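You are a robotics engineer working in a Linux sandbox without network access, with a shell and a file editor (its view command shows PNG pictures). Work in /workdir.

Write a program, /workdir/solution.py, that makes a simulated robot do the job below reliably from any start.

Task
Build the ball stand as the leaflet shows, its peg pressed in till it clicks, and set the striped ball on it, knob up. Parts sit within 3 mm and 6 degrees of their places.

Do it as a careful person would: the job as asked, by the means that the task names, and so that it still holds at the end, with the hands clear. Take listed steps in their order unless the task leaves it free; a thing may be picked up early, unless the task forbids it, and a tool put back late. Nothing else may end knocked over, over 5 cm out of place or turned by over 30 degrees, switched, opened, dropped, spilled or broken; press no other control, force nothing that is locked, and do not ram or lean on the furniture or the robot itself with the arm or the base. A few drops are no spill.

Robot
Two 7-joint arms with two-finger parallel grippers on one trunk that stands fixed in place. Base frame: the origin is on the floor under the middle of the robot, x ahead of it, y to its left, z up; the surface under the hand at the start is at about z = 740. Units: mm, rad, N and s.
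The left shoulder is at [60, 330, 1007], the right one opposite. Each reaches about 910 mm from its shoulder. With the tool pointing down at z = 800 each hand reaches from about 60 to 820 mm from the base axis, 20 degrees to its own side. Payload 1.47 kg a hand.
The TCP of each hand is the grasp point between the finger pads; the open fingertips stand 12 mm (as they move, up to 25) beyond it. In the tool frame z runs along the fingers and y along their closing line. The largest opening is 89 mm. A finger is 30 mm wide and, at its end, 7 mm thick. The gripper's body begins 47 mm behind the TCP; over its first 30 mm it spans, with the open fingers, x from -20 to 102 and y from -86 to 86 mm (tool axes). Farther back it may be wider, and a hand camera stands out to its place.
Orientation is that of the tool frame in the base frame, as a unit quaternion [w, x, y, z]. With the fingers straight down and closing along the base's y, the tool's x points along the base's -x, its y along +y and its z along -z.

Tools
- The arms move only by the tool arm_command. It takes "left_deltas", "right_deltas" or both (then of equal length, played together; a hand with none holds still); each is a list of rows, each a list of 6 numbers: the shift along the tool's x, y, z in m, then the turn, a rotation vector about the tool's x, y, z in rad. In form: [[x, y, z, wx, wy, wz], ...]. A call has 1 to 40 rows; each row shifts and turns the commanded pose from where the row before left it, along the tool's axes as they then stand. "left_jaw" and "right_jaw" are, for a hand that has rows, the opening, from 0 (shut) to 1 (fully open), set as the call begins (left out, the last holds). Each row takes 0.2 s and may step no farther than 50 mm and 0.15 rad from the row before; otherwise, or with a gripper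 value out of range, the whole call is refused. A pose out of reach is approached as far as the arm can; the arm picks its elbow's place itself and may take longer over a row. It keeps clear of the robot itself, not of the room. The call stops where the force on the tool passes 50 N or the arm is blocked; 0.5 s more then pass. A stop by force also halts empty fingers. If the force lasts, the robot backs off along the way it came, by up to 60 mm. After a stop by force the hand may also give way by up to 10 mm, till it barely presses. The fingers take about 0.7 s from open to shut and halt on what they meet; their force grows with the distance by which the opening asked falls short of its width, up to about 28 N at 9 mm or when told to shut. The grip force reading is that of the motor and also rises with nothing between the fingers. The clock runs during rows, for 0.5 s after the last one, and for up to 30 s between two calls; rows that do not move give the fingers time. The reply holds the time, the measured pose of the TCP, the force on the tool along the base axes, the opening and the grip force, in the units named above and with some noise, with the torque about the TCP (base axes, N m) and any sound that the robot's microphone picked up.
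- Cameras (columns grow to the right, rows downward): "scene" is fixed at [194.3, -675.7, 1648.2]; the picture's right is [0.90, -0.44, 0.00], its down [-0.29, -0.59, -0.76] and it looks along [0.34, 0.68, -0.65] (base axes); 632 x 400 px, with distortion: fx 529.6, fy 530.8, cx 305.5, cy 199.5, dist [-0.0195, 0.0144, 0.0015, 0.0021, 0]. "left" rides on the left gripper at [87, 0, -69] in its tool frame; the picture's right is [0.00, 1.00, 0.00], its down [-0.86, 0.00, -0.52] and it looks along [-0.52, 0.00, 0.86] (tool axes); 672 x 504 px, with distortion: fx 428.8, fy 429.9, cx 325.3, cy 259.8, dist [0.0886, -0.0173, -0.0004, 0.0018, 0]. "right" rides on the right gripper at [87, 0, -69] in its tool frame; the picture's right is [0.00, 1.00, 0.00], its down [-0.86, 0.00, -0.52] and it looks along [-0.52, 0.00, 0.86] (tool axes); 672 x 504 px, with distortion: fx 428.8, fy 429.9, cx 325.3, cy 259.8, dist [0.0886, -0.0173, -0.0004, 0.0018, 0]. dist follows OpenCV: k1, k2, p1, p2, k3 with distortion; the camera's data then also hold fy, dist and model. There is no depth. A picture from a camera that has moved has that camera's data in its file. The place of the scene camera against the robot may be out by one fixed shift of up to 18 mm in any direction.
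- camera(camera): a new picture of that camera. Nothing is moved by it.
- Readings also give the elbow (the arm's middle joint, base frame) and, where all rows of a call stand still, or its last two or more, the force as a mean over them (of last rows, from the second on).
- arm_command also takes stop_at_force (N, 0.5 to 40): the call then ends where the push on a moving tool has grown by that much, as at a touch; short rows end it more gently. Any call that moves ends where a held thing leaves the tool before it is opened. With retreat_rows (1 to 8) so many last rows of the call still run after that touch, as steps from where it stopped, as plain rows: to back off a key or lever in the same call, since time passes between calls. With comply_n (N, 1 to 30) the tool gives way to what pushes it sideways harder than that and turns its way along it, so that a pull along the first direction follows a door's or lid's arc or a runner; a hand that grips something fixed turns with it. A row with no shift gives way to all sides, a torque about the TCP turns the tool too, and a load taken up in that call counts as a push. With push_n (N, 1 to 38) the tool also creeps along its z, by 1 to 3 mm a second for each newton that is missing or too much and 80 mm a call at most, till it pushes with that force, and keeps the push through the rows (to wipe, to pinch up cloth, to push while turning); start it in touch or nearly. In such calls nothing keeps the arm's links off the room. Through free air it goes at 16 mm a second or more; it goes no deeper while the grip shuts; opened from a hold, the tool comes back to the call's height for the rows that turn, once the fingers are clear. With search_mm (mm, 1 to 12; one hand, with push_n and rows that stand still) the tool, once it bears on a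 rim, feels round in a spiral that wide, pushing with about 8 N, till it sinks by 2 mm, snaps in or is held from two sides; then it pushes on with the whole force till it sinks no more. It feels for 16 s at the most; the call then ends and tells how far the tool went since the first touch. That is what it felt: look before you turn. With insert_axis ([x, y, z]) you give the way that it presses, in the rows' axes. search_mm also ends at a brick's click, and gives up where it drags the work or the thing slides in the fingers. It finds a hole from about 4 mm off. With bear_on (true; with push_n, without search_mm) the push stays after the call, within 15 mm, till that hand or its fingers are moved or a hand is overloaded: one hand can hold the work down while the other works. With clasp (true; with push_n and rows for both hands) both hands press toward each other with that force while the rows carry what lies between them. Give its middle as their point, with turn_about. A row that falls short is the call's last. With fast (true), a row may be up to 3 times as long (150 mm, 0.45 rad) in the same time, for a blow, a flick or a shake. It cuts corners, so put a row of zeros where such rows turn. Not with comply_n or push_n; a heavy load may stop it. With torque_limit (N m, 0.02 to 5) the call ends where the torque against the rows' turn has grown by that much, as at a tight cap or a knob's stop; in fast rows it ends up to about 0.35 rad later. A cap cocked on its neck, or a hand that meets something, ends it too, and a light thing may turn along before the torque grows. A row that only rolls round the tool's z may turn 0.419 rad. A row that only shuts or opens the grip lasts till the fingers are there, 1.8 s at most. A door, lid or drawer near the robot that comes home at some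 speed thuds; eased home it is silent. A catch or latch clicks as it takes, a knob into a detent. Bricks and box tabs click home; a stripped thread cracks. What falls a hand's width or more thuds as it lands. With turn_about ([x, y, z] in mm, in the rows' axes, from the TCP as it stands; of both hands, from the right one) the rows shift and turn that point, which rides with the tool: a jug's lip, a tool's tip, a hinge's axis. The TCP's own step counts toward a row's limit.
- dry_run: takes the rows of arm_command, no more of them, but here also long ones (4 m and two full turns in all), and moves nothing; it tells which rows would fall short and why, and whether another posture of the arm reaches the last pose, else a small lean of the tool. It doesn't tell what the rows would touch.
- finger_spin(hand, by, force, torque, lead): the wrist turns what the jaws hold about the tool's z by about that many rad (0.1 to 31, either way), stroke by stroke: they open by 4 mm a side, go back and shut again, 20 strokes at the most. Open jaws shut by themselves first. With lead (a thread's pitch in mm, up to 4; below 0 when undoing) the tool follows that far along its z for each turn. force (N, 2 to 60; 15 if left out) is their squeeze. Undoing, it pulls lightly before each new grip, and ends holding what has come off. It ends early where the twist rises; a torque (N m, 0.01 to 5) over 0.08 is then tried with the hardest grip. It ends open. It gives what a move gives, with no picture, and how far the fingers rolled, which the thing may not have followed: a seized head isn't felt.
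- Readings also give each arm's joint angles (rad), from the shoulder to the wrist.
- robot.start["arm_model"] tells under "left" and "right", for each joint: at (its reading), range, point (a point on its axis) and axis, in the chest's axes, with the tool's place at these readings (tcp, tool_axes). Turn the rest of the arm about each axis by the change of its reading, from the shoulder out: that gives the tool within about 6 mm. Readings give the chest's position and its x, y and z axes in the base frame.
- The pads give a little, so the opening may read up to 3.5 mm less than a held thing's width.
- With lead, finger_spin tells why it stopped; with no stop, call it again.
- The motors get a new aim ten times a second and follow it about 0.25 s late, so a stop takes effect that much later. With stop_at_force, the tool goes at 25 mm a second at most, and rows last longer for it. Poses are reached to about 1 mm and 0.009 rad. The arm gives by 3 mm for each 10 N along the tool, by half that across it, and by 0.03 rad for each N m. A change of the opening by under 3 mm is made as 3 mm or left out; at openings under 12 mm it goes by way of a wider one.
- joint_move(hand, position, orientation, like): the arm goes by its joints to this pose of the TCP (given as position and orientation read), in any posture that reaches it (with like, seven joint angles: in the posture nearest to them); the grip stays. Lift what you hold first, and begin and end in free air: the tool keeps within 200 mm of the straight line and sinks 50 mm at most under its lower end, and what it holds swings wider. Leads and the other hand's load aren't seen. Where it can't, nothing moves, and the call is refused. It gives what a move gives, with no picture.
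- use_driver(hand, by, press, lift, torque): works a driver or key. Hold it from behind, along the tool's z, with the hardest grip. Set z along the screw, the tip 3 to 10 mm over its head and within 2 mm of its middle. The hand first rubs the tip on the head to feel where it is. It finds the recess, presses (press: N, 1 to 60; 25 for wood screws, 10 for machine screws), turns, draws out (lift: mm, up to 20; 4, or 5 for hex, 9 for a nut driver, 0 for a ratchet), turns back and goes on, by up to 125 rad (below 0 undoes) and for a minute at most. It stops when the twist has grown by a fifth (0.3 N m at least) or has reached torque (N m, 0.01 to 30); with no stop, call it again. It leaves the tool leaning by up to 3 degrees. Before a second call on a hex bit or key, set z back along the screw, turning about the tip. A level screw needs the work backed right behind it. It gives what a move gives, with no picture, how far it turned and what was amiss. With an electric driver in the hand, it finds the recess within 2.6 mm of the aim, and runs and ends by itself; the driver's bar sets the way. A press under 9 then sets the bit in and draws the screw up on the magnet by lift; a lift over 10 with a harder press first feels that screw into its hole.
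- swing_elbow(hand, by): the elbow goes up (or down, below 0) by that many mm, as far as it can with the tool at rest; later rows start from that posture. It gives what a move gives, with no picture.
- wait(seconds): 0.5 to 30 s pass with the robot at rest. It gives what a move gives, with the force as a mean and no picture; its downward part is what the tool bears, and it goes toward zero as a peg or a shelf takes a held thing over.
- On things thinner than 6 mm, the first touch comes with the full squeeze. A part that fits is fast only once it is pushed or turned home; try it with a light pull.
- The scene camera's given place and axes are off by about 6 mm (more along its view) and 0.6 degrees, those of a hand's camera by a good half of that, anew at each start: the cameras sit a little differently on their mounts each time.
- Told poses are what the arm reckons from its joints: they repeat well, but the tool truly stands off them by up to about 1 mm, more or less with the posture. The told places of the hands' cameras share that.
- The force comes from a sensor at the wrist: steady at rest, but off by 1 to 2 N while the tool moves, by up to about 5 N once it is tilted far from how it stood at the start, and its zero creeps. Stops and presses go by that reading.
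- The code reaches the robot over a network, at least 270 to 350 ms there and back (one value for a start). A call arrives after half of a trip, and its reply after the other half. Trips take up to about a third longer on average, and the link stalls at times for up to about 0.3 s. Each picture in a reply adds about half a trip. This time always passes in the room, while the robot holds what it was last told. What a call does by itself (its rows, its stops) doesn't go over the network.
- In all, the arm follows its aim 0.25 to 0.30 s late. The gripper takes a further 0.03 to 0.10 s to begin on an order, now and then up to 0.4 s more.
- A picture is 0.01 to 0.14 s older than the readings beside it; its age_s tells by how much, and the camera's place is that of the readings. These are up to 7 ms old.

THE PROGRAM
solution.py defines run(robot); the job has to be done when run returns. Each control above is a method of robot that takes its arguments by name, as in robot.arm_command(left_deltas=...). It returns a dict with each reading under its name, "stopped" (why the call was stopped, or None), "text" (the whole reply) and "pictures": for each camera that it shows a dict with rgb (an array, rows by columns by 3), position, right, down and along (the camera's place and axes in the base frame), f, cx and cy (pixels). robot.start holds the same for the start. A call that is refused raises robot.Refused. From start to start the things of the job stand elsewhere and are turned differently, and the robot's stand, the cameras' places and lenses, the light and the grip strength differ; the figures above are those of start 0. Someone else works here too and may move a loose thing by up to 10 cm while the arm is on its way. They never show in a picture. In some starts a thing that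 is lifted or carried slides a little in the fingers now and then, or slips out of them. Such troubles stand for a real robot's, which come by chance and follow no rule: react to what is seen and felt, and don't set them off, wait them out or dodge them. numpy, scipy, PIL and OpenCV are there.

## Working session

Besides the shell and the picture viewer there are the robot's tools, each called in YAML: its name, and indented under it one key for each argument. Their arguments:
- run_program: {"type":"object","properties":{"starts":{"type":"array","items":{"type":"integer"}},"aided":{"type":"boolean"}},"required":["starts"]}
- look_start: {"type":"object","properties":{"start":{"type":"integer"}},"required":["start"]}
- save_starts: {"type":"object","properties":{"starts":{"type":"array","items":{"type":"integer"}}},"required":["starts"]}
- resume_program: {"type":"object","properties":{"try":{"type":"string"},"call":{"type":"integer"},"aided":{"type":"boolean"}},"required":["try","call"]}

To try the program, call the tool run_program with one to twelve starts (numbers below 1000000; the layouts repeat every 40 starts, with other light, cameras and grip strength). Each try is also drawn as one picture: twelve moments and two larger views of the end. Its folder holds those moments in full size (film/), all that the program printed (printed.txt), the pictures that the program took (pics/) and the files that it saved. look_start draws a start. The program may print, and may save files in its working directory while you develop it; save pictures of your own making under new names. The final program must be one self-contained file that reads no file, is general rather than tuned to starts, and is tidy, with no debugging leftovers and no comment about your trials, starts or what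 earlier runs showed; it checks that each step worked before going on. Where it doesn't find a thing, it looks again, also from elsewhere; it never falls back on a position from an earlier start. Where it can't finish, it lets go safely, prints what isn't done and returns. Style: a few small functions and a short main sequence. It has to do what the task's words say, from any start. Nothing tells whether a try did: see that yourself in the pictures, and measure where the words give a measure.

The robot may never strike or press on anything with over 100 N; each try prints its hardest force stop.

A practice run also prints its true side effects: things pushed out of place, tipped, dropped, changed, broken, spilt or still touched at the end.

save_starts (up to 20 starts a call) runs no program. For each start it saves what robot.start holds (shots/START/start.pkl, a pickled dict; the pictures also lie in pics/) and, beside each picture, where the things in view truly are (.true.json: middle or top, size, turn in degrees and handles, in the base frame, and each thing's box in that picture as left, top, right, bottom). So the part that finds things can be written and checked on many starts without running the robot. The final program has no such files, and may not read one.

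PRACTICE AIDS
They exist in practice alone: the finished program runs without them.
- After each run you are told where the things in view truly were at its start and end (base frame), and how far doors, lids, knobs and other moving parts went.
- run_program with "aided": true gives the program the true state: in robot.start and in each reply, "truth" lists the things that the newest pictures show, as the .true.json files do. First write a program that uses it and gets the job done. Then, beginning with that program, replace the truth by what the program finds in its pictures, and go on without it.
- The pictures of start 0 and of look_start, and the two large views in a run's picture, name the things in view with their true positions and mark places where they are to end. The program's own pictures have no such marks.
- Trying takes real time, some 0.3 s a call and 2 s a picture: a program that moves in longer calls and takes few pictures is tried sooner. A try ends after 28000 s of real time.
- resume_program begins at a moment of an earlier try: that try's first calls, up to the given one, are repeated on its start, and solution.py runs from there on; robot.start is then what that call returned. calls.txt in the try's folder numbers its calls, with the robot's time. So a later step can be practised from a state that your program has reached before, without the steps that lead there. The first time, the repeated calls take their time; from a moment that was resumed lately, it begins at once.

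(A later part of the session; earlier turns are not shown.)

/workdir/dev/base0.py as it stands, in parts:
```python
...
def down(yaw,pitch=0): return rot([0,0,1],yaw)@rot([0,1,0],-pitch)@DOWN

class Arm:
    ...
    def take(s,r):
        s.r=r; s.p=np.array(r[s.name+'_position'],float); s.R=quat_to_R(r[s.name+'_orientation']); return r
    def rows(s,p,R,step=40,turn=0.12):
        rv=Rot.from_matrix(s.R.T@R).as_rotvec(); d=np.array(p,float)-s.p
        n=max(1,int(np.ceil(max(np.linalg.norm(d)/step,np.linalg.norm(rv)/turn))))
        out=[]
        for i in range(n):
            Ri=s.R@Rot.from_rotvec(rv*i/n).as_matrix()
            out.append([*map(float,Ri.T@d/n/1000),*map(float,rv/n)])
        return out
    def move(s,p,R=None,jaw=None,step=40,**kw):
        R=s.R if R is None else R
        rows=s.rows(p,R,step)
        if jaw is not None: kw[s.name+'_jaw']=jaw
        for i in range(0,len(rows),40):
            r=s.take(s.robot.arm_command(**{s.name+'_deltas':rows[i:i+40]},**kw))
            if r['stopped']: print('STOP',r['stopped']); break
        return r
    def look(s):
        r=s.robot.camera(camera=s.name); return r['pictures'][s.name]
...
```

View /workdir/v/a.png

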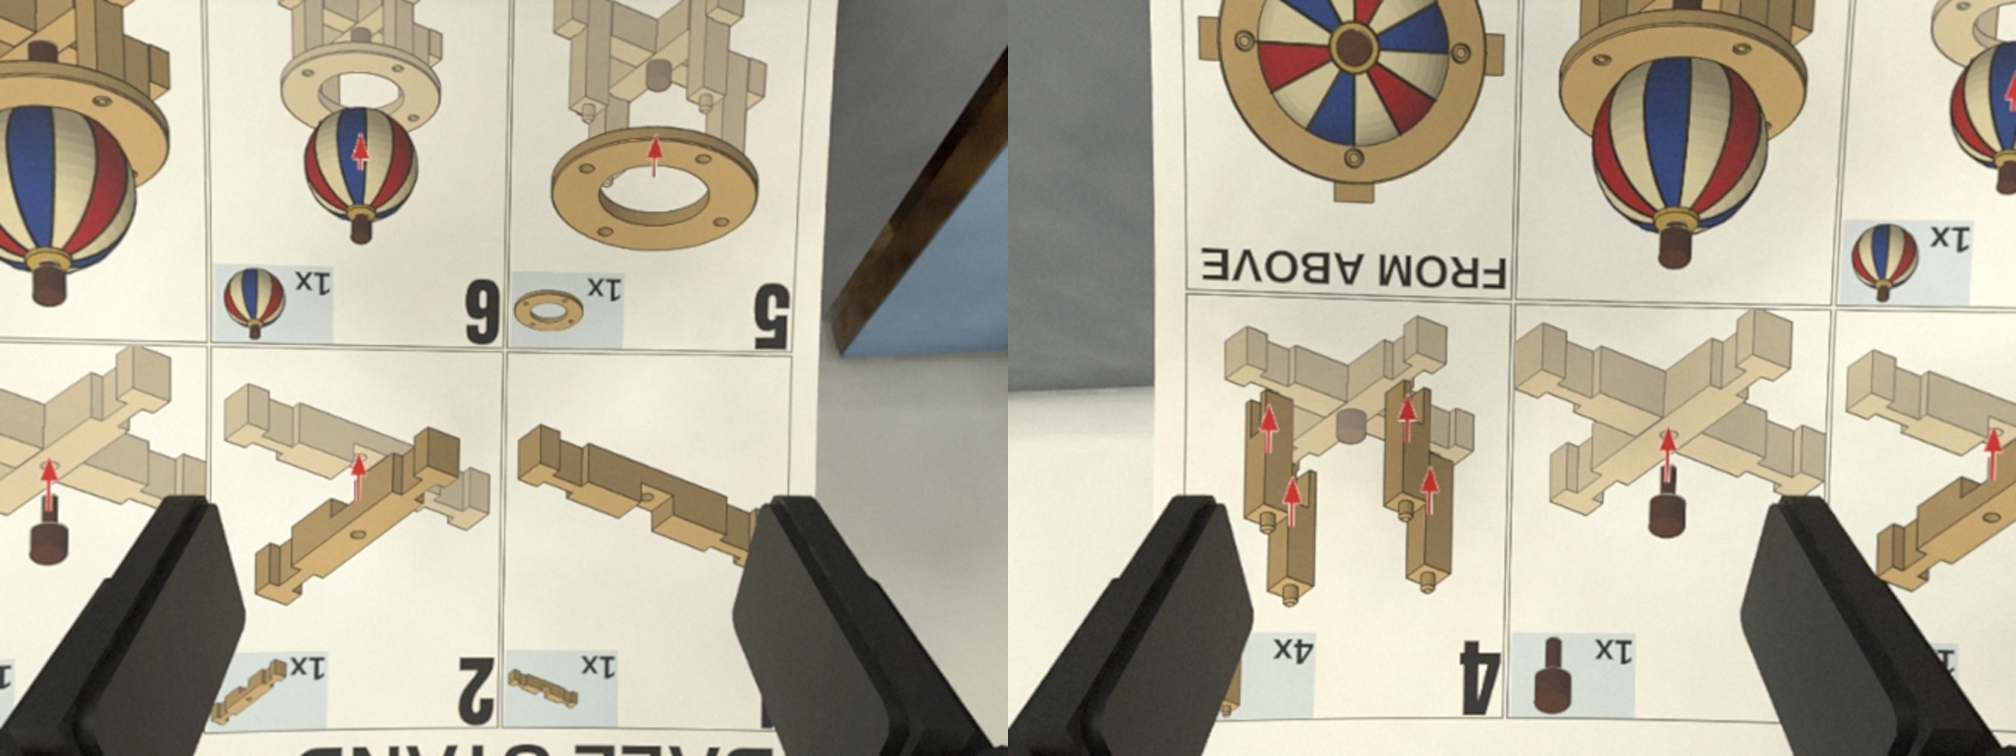

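View /workdir/v/b.png

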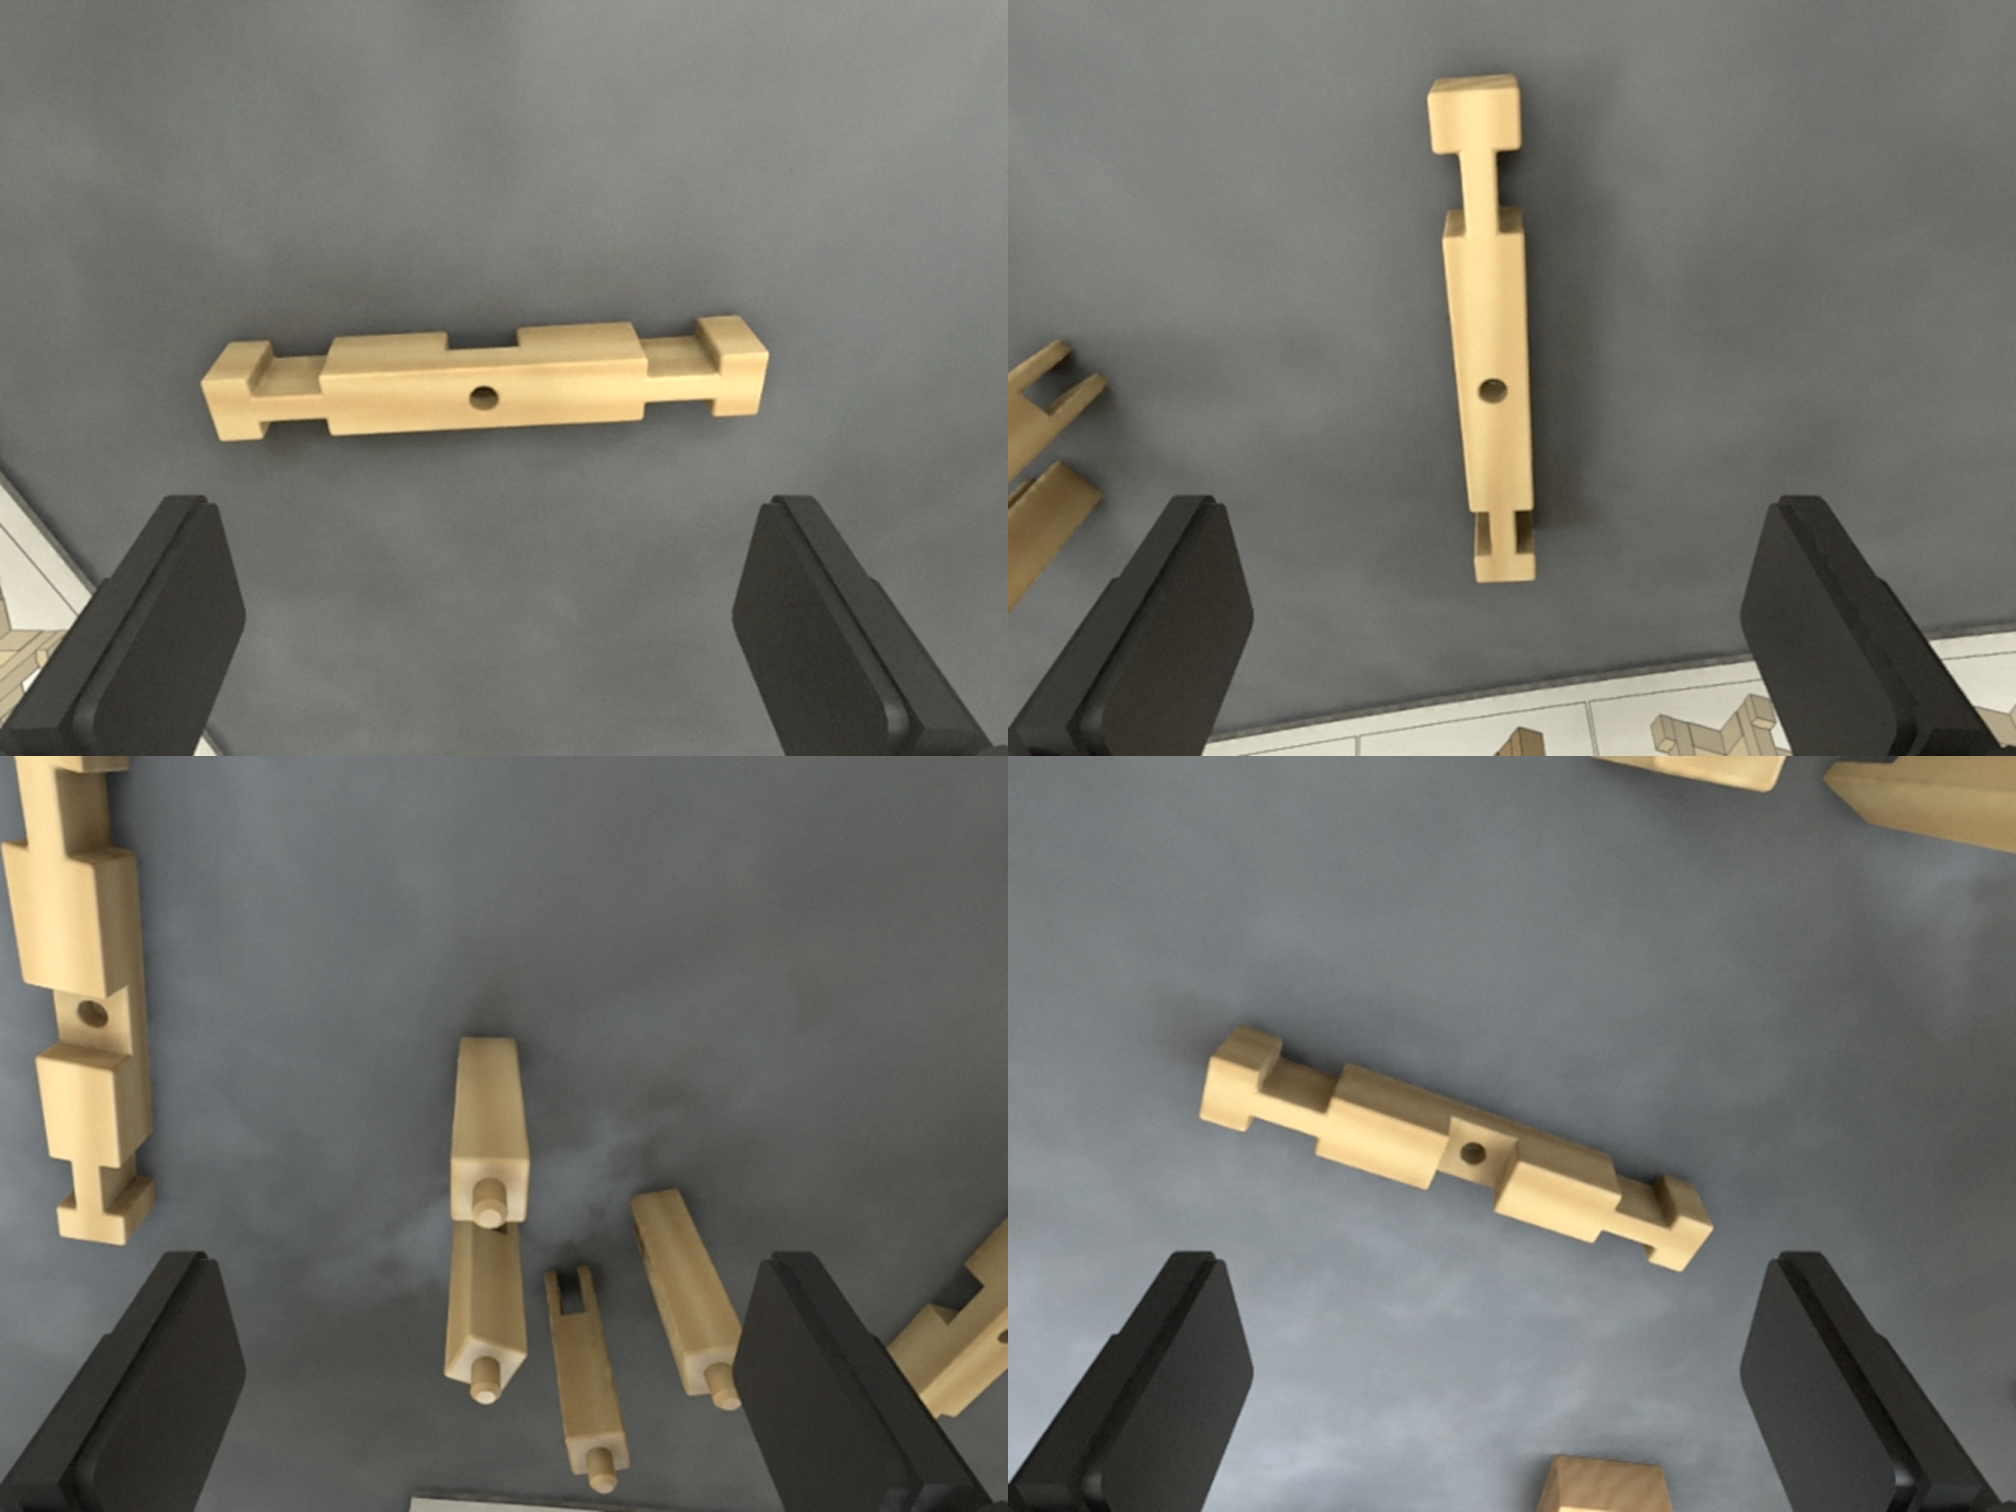

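View /workdir/v/c.png

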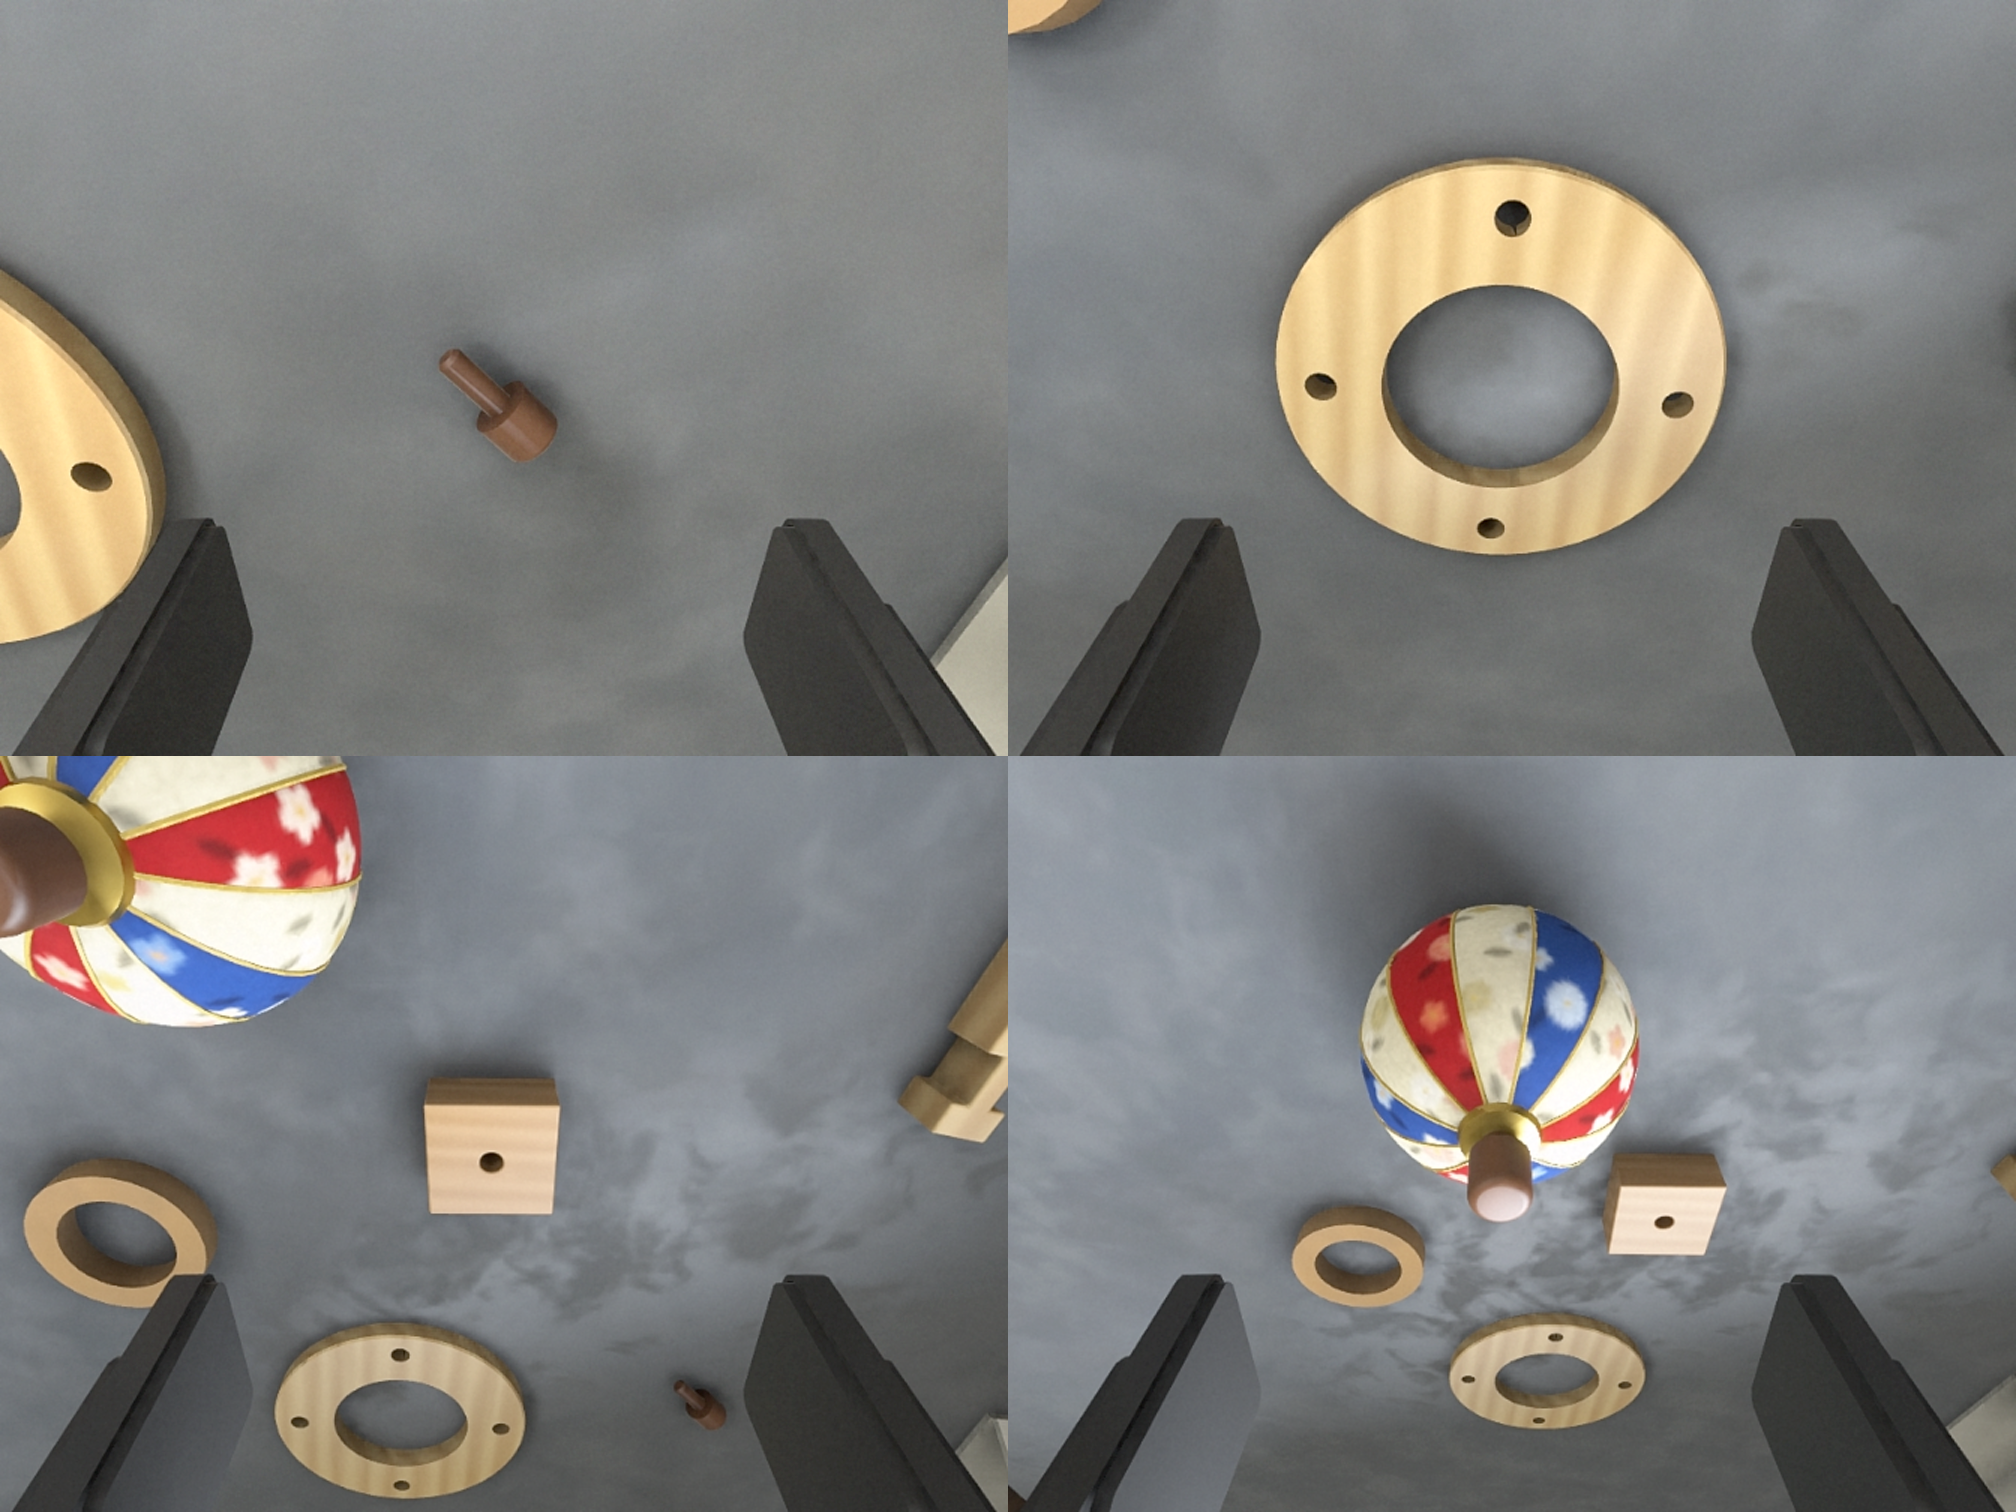

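```bash
cd /workdir && cat > dev/t2.py <<'E'
def run(robot):
    L=Arm(robot,'left');Rr=Arm(robot,'right')
    def show(t,r,n='left'): print(t,r['time_s'],r[n+'_position'],r[n+'_orientation'],r[n+'_wrist_force'],r[n+'_opening'],r[n+'_grip_force'],r['stopped'])
    Z=[[0.]*6]
    r=Rr.move([450,-400,1050])
    show('start',robot.start)
    r=L.move([380,330,900],down(20)); show('move',r)
    for i in range(3): r=L.take(robot.wait(seconds=0.5)); show('wait',r)
    for i in range(2): r=L.take(robot.arm_command(left_deltas=Z)); show('zero',r)
    for i in range(4): r=L.take(robot.arm_command(left_deltas=[[0,0,0.0003,0,0,0]])); show('z+.3',r)
    for i in range(4): r=L.take(robot.arm_command(left_deltas=[[0,0.0002,0,0,0,0]])); show('y+.2',r)
    for i in range(3):
        r=L.take(robot.arm_command(left_deltas=[[0,0,0.04,0,0,0]]*2)); show('z+80',r)
        r=L.take(robot.arm_command(left_deltas=[[0,0,-0.04,0,0,0]]*2)); show('z-80',r)
    r=L.take(robot.wait(seconds=0.5)); show('wait',r)
    print(robot.dry_run(left_deltas=[[0,0,0,0,0,1.5],[-0.6,0,0,0,0,0]]))
    for j in [1,0.8,0.6,0.4,0.3,0.2,0.1,0]:
        r=L.move([380,330,772],down(20),jaw=j)
        r=L.take(robot.arm_command(left_deltas=Z*4))
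        r=L.take(robot.arm_command(left_deltas=[[0,0,0.001,0,0,0]]*28,stop_at_force=2)); show('touch %.1f'%j,r)
        r=L.take(robot.wait(seconds=0.5)); show('   wait',r)
        L.move([380,330,772])
    print(r['text'])
    pics=[]
    L.move([400,150,1000],down(20))
    Rr.move([400,-200,1060],down(90,55))
    for yaw in (0,90):
      for j in (1,0.4,0.2):
        r=L.move([420,130,900],down(yaw),jaw=j)
        r=L.take(robot.arm_command(left_deltas=Z*4))
        pics.append((Rr.look(),L.look(),{k:v for k,v in r.items() if k!='pictures'}))
    pickle.dump(pics,open('pics.pkl','wb'))
E
cat dev/base0.py dev/t2.py > solution.py
```

```text
(no output)
```

run_program:
  starts: [3]

```text
start 3: the program ran to its end; ended at 135 s after 89 calls; force stops 0; side effects: none; picture: runs/005_start3/film.png
truly, at the start (base frame, mm): lower rail middle [439.0, 30.0, 752.0], turned -13.0 degrees; cross rail middle [558.0, 333.0, 752.0], turned -17.0 degrees; slotted post middle [557.0, 178.0, 782.0], turned 11.0 degrees; slotted post middle [459.0, 144.0, 782.0], turned -92.0 degrees; slotted post middle [520.0, 208.0, 782.0], turned -78.0 degrees; slotted post middle [518.0, 143.0, 782.0], turned -25.0 degrees; top ring middle [703.0, -203.0, 745.0], turned 177.0 degrees; striped ball middle [410.0, -238.0, 801.0], turned -162.0 degrees; locking peg middle [683.0, -47.0, 748.0], turned 43.0 degrees; peg block middle [525.0, -155.0, 752.0], turned -90.0 degrees; cork ring middle [575.0, -315.0, 747.0], turned -90.0 degrees; leaflet middle [814.0, 303.0, 873.0], turned -97.0 degrees
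truly, at the end (base frame, mm): lower rail middle [439.0, 30.0, 752.0], turned -13.0 degrees; cross rail middle [558.0, 333.0, 752.0], turned -17.0 degrees; slotted post middle [557.0, 178.0, 782.0], turned 11.0 degrees; slotted post middle [459.0, 144.0, 782.0], turned -92.0 degrees; slotted post middle [520.0, 208.0, 782.0], turned -78.0 degrees; slotted post middle [518.0, 143.0, 782.0], turned -25.0 degrees; top ring middle [703.0, -203.0, 745.0], turned 177.0 degrees; striped ball middle [410.0, -238.0, 801.0], turned -162.0 degrees; locking peg middle [683.0, -47.0, 748.0], turned 43.0 degrees; peg block middle [525.0, -155.0, 752.0], turned -90.0 degrees; cork ring middle [575.0, -315.0, 747.0], turned -90.0 degrees; leaflet middle [814.0, 303.0, 873.0], turned -97.0 degrees
.001] [-0.2, -0.1, 0.0] 36.0 0.1 stopped in row 9 (left hand): the force on the tool changed by as much as was asked; the commanded pose now lies on the row's line, as far along as the tool got
   wait 66.2 [380.9, 329.6, 764.4] [-0.002, -0.175, 0.985, -0.001] [-0.2, -0.1, -0.1] 36.0 0.0 None
touch 0.3 72.9 [380.1, 329.9, 765.0] [0.002, -0.175, 0.985, -0.001] [-0.1, -0.2, 0.2] 26.7 0.0 stopped in row 9 (left hand): the force on the tool changed by as much as was asked; the commanded pose now lies on the row's line, as far along as the tool got
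   wait 74.3 [379.9, 330.0, 765.0] [0.002, -0.175, 0.985, -0.001] [-0.1, -0.4, 0.2] 26.7 0.0 None
touch 0.2 81.5 [379.7, 330.1, 765.0] [-0.002, -0.17, 0.985, 0.003] [-0.3, -0.4, 0.1] 18.0 0.0 stopped in row 9 (left hand): the force on the tool changed by as much as was asked; the commanded pose now lies on the row's line, as far along as the tool got
   wait 82.8 [379.7, 330.0, 765.0] [-0.002, -0.17, 0.985, 0.003] [-0.3, -0.1, -0.1] 18.0 0.0 None
touch 0.1 90.0 [380.2, 330.0, 765.0] [0.002, -0.175, 0.985, -0.002] [-0.2, -0.1, 0.0] 8.1 0.1 stopped in row 9 (left hand): the force on the tool changed by as much as was asked; the commanded pose now lies on the row's line, as far along as the tool got
   wait 91.4 [380.2, 330.1, 765.0] [0.003, -0.175, 0.985, -0.002] [-0.1, -0.3, 0.0] 8.1 0.1 None
touch 0.0 98.7 [380.1, 330.4, 764.1] [-0.002, -0.175, 0.984, 0.001] [0.0, 0.1, 0.2] 0.0 23.1 stopped in row 10 (left hand): the force on the tool changed by as much as was asked; the commanded pose now lies on the row's line, as far along as the tool got
   wait 100.0 [380.1, 330.2, 764.1] [-0.002, -0.175, 0.984, 0.001] [0.2, -0.4, -0.1] 0.0 23.3 None
time_s: 100.0
left_position: [380.1, 330.2, 764.1]
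left_orientation: [-0.002, -0.175, 0.984, 0.001]
left_wrist_force: [0.2, -0.4, -0.1]
left_mean force: [-0.01, -0.2, -0.07]
left_moment: [0.06, 0.02, 0.0]
left_opening: 0.0
left_grip_force: 23.3
left_joint angles: [1.475, -0.377, -1.623, 2.73, -0.806, 0.541, -2.211]
left_elbow: [102.1, 445.0, 1278.1]
right_position: [449.9, -398.9, 1049.9]
right_orientation: [0.0, 0.002, 1.0, 0.002]
right_wrist_force: [0.0, -0.1, 0.2]
right_mean force: [0.03, -0.05, 0.11]
right_moment: [0.0, 0.0, 0.0]
right_opening: 88.8
right_grip_force: 0.0
right_joint angles: [0.974, -0.529, -0.911, 2.073, -0.414, 1.424, -2.941]
right_elbow: [27.0, -453.0, 1276.1]
chest position: [-0.1, -0.1, 1007.0]
chest axes: [[1.0, 0.0, 0.0], [0.0, 1.0, 0.0], [0.0, 0.0, 1.0]]
```

```bash
cd /workdir/runs/005_start3; cut -c1-150 printed.txt | head -42; grep dry -A0 calls.txt; grep "^{" printed.txt | cut -c1-1500; python3 -c "
import cv2,numpy as np,pickle
P=pickle.load(open('pics.pkl','rb'))
ims=[np.ascontiguousarray(P[i][0]['rgb'][::-1,::-1,::-1]) for i in (0,1,3,5)]
ims=[np.clip(255*(i/np.percentile(i,99.8))**0.6,0,255).astype('uint8') for i in ims]
cv2.imwrite('/workdir/v/a.png',np.vstack([np.hstack(ims[:2]),np.hstack(ims[2:])]))
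"
```

```text
start 0.0 [490.8, 210.9, 984.8] [-0.001, -0.001, 1.0, -0.002] [0.0, 0.0, 0.0] 88.8 0.0 None
move 5.0 [379.2, 329.3, 900.3] [0.003, -0.172, 0.985, 0.0] [0.3, -0.2, -0.1] 88.8 0.0 None
wait 6.3 [379.5, 329.3, 900.4] [0.002, -0.172, 0.985, 0.0] [0.2, -0.1, -0.1] 88.8 0.2 None
wait 7.7 [379.5, 329.3, 900.4] [0.002, -0.172, 0.985, 0.0] [0.2, 0.1, 0.0] 88.8 0.1 None
wait 9.0 [379.5, 329.3, 900.4] [0.002, -0.172, 0.985, 0.0] [0.2, 0.0, 0.0] 88.8 0.1 None
zero 10.1 [379.5, 329.3, 900.4] [0.002, -0.172, 0.985, 0.0] [0.1, -0.1, 0.1] 88.8 0.1 None
zero 11.2 [379.5, 329.3, 900.4] [0.002, -0.172, 0.985, 0.0] [0.4, -0.1, 0.2] 88.8 0.2 None
z+.3 12.3 [379.4, 330.4, 899.9] [0.002, -0.172, 0.985, 0.0] [0.0, 0.1, 0.0] 88.8 0.1 None
z+.3 13.4 [379.4, 330.4, 899.9] [0.002, -0.172, 0.985, 0.0] [0.3, 0.1, 0.3] 88.8 0.1 None
z+.3 14.6 [379.4, 330.2, 899.1] [0.002, -0.172, 0.985, 0.0] [0.1, 0.0, 0.0] 88.8 0.1 None
z+.3 15.7 [379.4, 330.3, 899.1] [0.002, -0.172, 0.985, 0.0] [0.0, -0.1, -0.1] 88.8 0.1 None
y+.2 16.8 [379.4, 330.3, 899.1] [0.002, -0.172, 0.985, 0.0] [0.0, 0.0, -0.2] 88.8 0.0 None
y+.2 17.9 [379.4, 330.3, 899.1] [0.002, -0.172, 0.985, 0.0] [0.1, 0.1, -0.1] 88.8 0.0 None
y+.2 19.0 [379.4, 330.3, 899.1] [0.002, -0.172, 0.985, 0.0] [0.0, -0.1, 0.0] 88.8 0.1 None
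y+.2 20.1 [379.4, 330.3, 899.1] [0.002, -0.172, 0.985, 0.0] [-0.1, 0.0, 0.0] 88.8 0.0 None
z+80 21.4 [379.4, 331.3, 819.0] [0.0, -0.172, 0.985, 0.002] [0.2, -0.1, 0.2] 88.8 0.0 None
z-80 22.7 [379.5, 331.1, 900.1] [0.004, -0.172, 0.985, -0.001] [0.3, 0.3, 0.4] 88.8 0.0 None
z+80 24.1 [379.9, 331.9, 819.1] [0.0, -0.173, 0.985, 0.001] [-0.1, 0.5, 0.0] 88.8 0.1 None
z-80 25.4 [379.3, 330.8, 899.1] [0.004, -0.172, 0.985, 0.0] [-0.2, 0.3, -0.4] 88.8 0.1 None
z+80 26.7 [379.4, 331.2, 819.0] [0.0, -0.173, 0.985, 0.001] [-0.3, -0.2, -0.1] 88.8 0.1 None
z-80 28.0 [378.8, 331.2, 899.2] [0.004, -0.172, 0.985, 0.0] [0.0, -0.1, 0.0] 88.8 0.1 None
wait 29.4 [378.8, 331.2, 898.9] [0.002, -0.172, 0.985, 0.0] [-0.1, 0.0, -0.2] 88.8 0.1 None
{'stopped': None, 'text': 'left hand would fall short: row 1, 2 (row 1: joint 2, 7 at its end (1 is at the shoulder); short by 2.0 mm and 0.105 rad; n
touch 1.0 38.5 [380.1, 329.9, 752.1] [-0.003, -0.174, 0.985, -0.001] [-0.2, 0.1, 0.2] 88.8 0.0 stopped in row 23 (left hand): the force on the tool ch
   wait 39.9 [380.1, 329.8, 752.1] [-0.002, -0.175, 0.985, -0.001] [-0.1, -0.2, 0.0] 88.8 0.1 None
touch 0.8 48.5 [379.5, 330.7, 758.2] [-0.002, -0.174, 0.985, -0.001] [0.1, 0.2, 0.6] 70.8 0.0 stopped in row 16 (left hand): the force on the tool cha
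   wait 49.9 [379.5, 330.6, 758.2] [-0.002, -0.174, 0.985, -0.001] [-0.1, 0.1, 0.4] 70.8 0.0 None
touch 0.6 56.9 [380.1, 329.6, 762.2] [-0.002, -0.175, 0.985, -0.001] [0.0, 0.0, 0.1] 52.8 0.0 stopped in row 11 (left hand): the force on the tool cha
   wait 58.2 [380.1, 329.5, 762.2] [-0.002, -0.175, 0.985, -0.001] [-0.1, 0.0, 0.2] 52.8 0.1 None
touch 0.4 64.9 [380.9, 329.6, 764.4] [-0.002, -0.175, 0.985, -0.001] [-0.2, -0.1, 0.0] 36.0 0.1 stopped in row 9 (left hand): the force on the tool ch
   wait 66.2 [380.9, 329.6, 764.4] [-0.002, -0.175, 0.985, -0.001] [-0.2, -0.1, -0.1] 36.0 0.0 None
touch 0.3 72.9 [380.1, 329.9, 765.0] [0.002, -0.175, 0.985, -0.001] [-0.1, -0.2, 0.2] 26.7 0.0 stopped in row 9 (left hand): the force on the tool cha
   wait 74.3 [379.9, 330.0, 765.0] [0.002, -0.175, 0.985, -0.001] [-0.1, -0.4, 0.2] 26.7 0.0 None
touch 0.2 81.5 [379.7, 330.1, 765.0] [-0.002, -0.17, 0.985, 0.003] [-0.3, -0.4, 0.1] 18.0 0.0 stopped in row 9 (left hand): the force on the tool chan
   wait 82.8 [379.7, 330.0, 765.0] [-0.002, -0.17, 0.985, 0.003] [-0.3, -0.1, -0.1] 18.0 0.0 None
touch 0.1 90.0 [380.2, 330.0, 765.0] [0.002, -0.175, 0.985, -0.002] [-0.2, -0.1, 0.0] 8.1 0.1 stopped in row 9 (left hand): the force on the tool chan
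   wait 91.4 [380.2, 330.1, 765.0] [0.003, -0.175, 0.985, -0.002] [-0.1, -0.3, 0.0] 8.1 0.1 None
touch 0.0 98.7 [380.1, 330.4, 764.1] [-0.002, -0.175, 0.984, 0.001] [0.0, 0.1, 0.2] 0.0 23.1 stopped in row 10 (left hand): the force on the tool chan
   wait 100.0 [380.1, 330.2, 764.1] [-0.002, -0.175, 0.984, 0.001] [0.2, -0.4, -0.1] 0.0 23.3 None
time_s: 100.0
left_position: [380.1, 330.2, 764.1]
left_orientation: [-0.002, -0.175, 0.984, 0.001]
23 29.7 s dry_run
{'stopped': None, 'text': 'left hand would fall short: row 1, 2 (row 1: joint 2, 7 at its end (1 is at the shoulder); short by 2.0 mm and 0.105 rad; no clear posture reaches the last pose from here)', 'left hand would fall short': 'row 1, 2 (row 1: joint 2, 7 at its end (1 is at the shoulder); short by 2.0 mm and 0.105 rad; no clear posture reaches the last pose from here)', 'pictures': {}}
```

View /workdir/v/a.png

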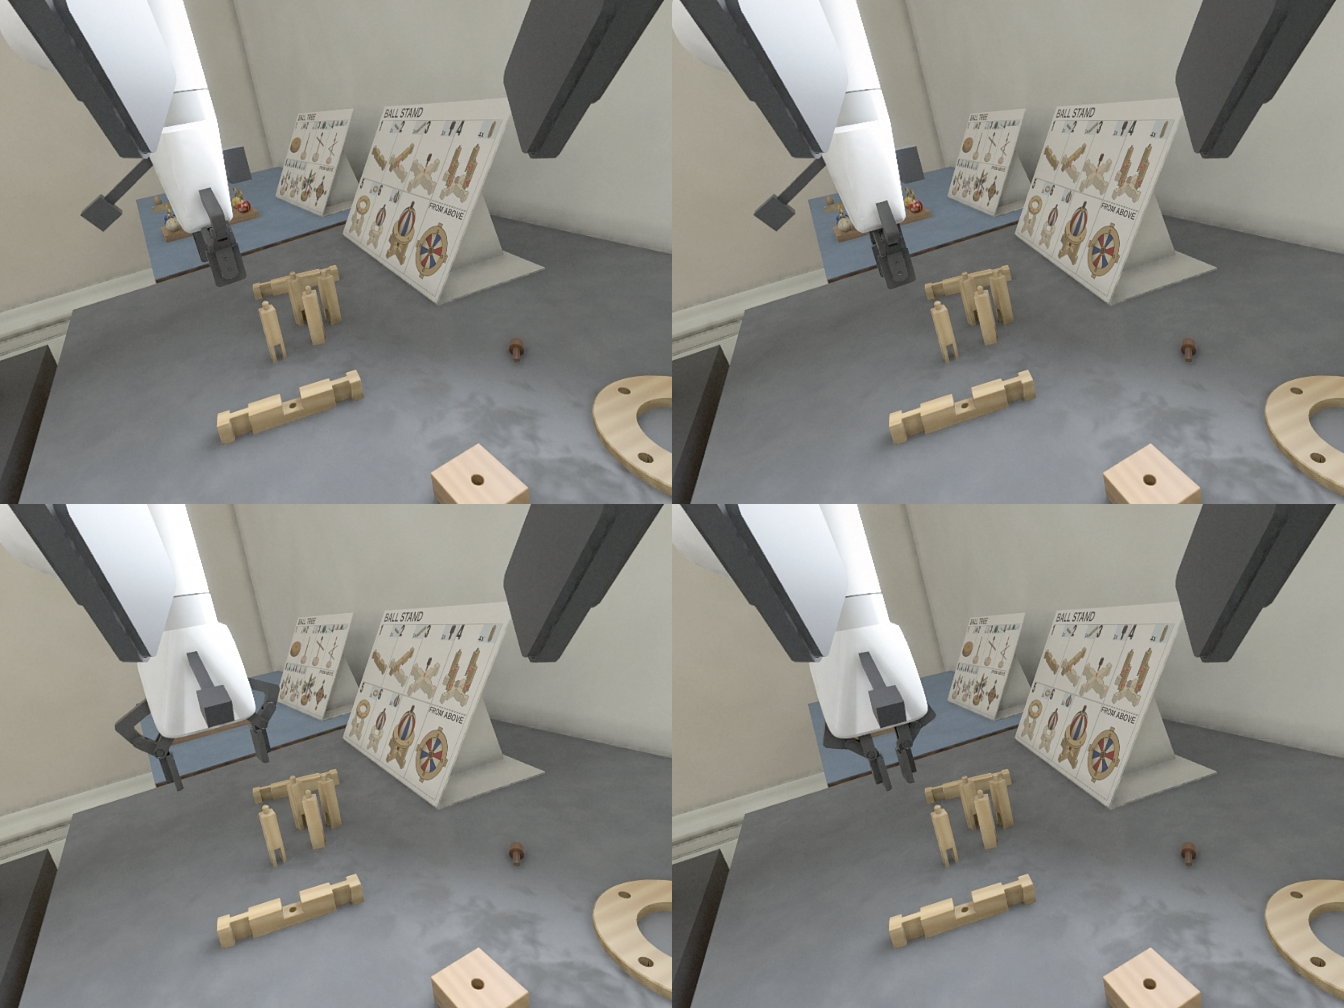

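```bash
cd /workdir && cat > dev/rect.py <<'E'
import numpy as np,cv2,pickle
def proj(p,X):
    d=X-p['position']; x=d@p['right'];y=d@p['down'];z=d@p['along']; x=x/z;y=y/z
    k1,k2,p1,p2,k3=p['dist']; r=x*x+y*y; s=1+k1*r+k2*r*r
    return np.stack([p['cx']+p['f']*(x*s+2*p1*x*y+p2*(r+2*x*x)),p['cy']+p['fy']*(y*s+p1*(r+2*y*y)+2*p2*x*y)],-1)
def rect(p,o,u,v,a,b,s=8):
    A,B=np.meshgrid(np.arange(a[0]*s,a[1]*s)/s,np.arange(b[0]*s,b[1]*s)/s)
    X=np.array(o)+A[...,None]*np.array(u)+B[...,None]*np.array(v)
    im=cv2.remap(p['rgb'][...,::-1].copy(),proj(p,X).astype('f4'),None,cv2.INTER_CUBIC)
    for t in range(int(np.ceil(a[0])),a[1]):
        x=int((t-a[0])*s); cv2.line(im,(x,0),(x,14 if t%10==0 else 8 if t%5==0 else 4),(0,0,255),1)
        if t%10==0: cv2.putText(im,str(t),(x+2,24),0,.4,(0,255,255))
    for t in range(int(np.ceil(b[0])),b[1]):
        y=int((t-b[0])*s); cv2.line(im,(0,y),(14 if t%10==0 else 8 if t%5==0 else 4,y),(0,0,255),1)
        if t%10==0: cv2.putText(im,str(t),(16,y+4),0,.4,(0,255,255))
    return im
def dirs(yaw): a=np.radians(yaw); return np.array([np.cos(a),np.sin(a),0]),np.array([-np.sin(a),np.cos(a),0])
E
python3 -c "
import sys;sys.path.insert(0,'dev')
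from rect import *
P=pickle.load(open('runs/004_start3/pics.pkl','rb'))
u,v=dirs(-17); a=rect(P[3],[558,333,764],u,v,(-85,85),(-18,18))
u,v=dirs(-13); b=rect(P[6],[439,30,764],u,v,(-85,85),(-18,18))
u,v=dirs(177); c=rect(P[8],[703,-203,750],u,v,(-85,85),(-15,15))
u,v=dirs(43); d=rect(P[7],[683,-47,748],u,v,(-28,28),(-15,15),s=12)
u,v=dirs(11); e=rect(P[5],np.array([557,178,740])-9*u,[0,0,1],v,(-4,94),(-22,23),s=8)[:360,:688]
cv2.imwrite('v/a.png',np.vstack([a,b,c,np.hstack([d,e])]))
"
```

```text
(no output)
```

View /workdir/v/a.png

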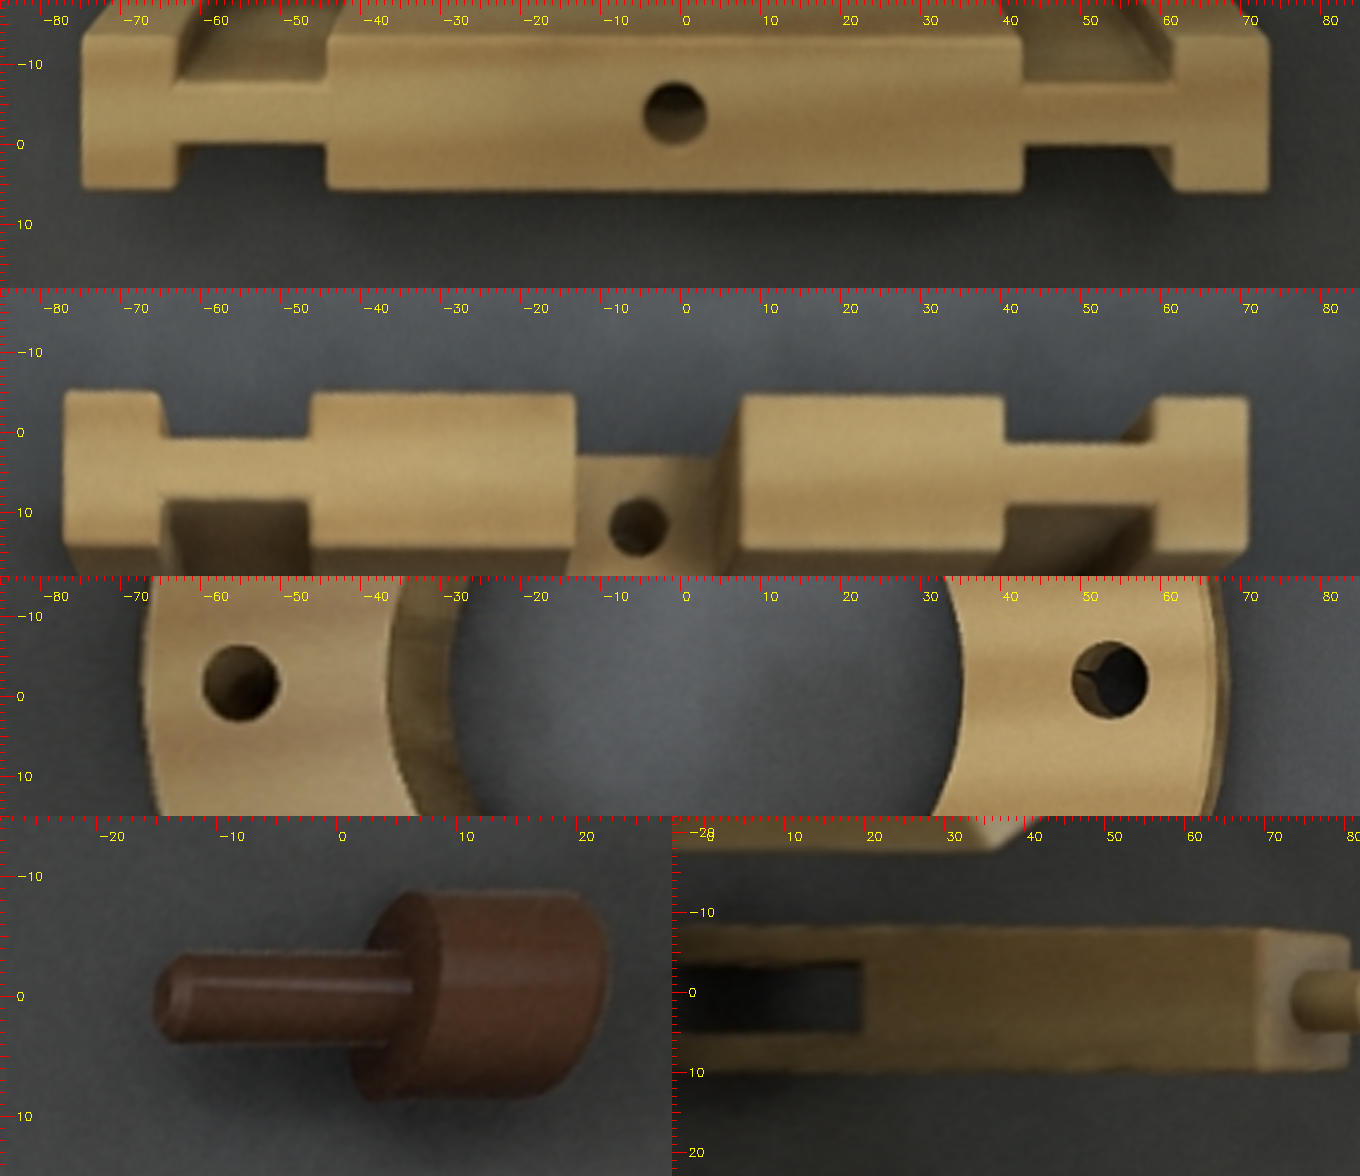

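```bash
cd /workdir && cat > dev/t3.py <<'E'
def run(robot):
    L=Arm(robot,'left');Rr=Arm(robot,'right')
    log=[]
    def go(tag,rows,**kw):
        r=L.take(robot.arm_command(left_deltas=rows,**kw)); log.append((tag,r['left_position'],r['left_orientation'],r['left_joint angles'],r['time_s'])); return r
    Z=[0.]*6
    Rr.move([450,-400,1050])
    L.move([480,20,950],down(90))
    L.move([480,20,900],down(90))
    for i in range(24): go('a',[[0,0,0.0005,0,0,0],Z])
    for i in range(12): go('b',[[0,0,0.002,0,0,0],Z])
    for i in range(16): go('c',[[0.0003,0,0,0,0,0],Z])
    for i in range(16): go('d',[[0,0.0003,0,0,0,0],Z])
    for i in range(8):
        go('up',[[0,0,-0.01,0,0,0],Z]); go('e',[[0,0,0.005,0,0,0]]*2+[Z])
    for i in range(6):
        go('up',[[0,0,-0.01,0,0,0],Z]); go('f',[[0,0,0.001,0,0,0]]*10+[Z],stop_at_force=3)
    rng=np.random.default_rng(0)
    for k in range(6):
        t=np.array([480,20,870])+rng.uniform(-15,15,3)
        for i in range(6):
            go('g%d'%k,L.rows(t,down(90))+[Z]); log[-1]=(log[-1][0],list(np.round(L.p-t,1)),*log[-1][2:])
    for l in log: print(l[0],*['%.1f'%x for x in l[1]],'|',*l[2],'|',*l[3])
E
cat dev/base0.py dev/t3.py > solution.py
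```

```text
(no output)
```

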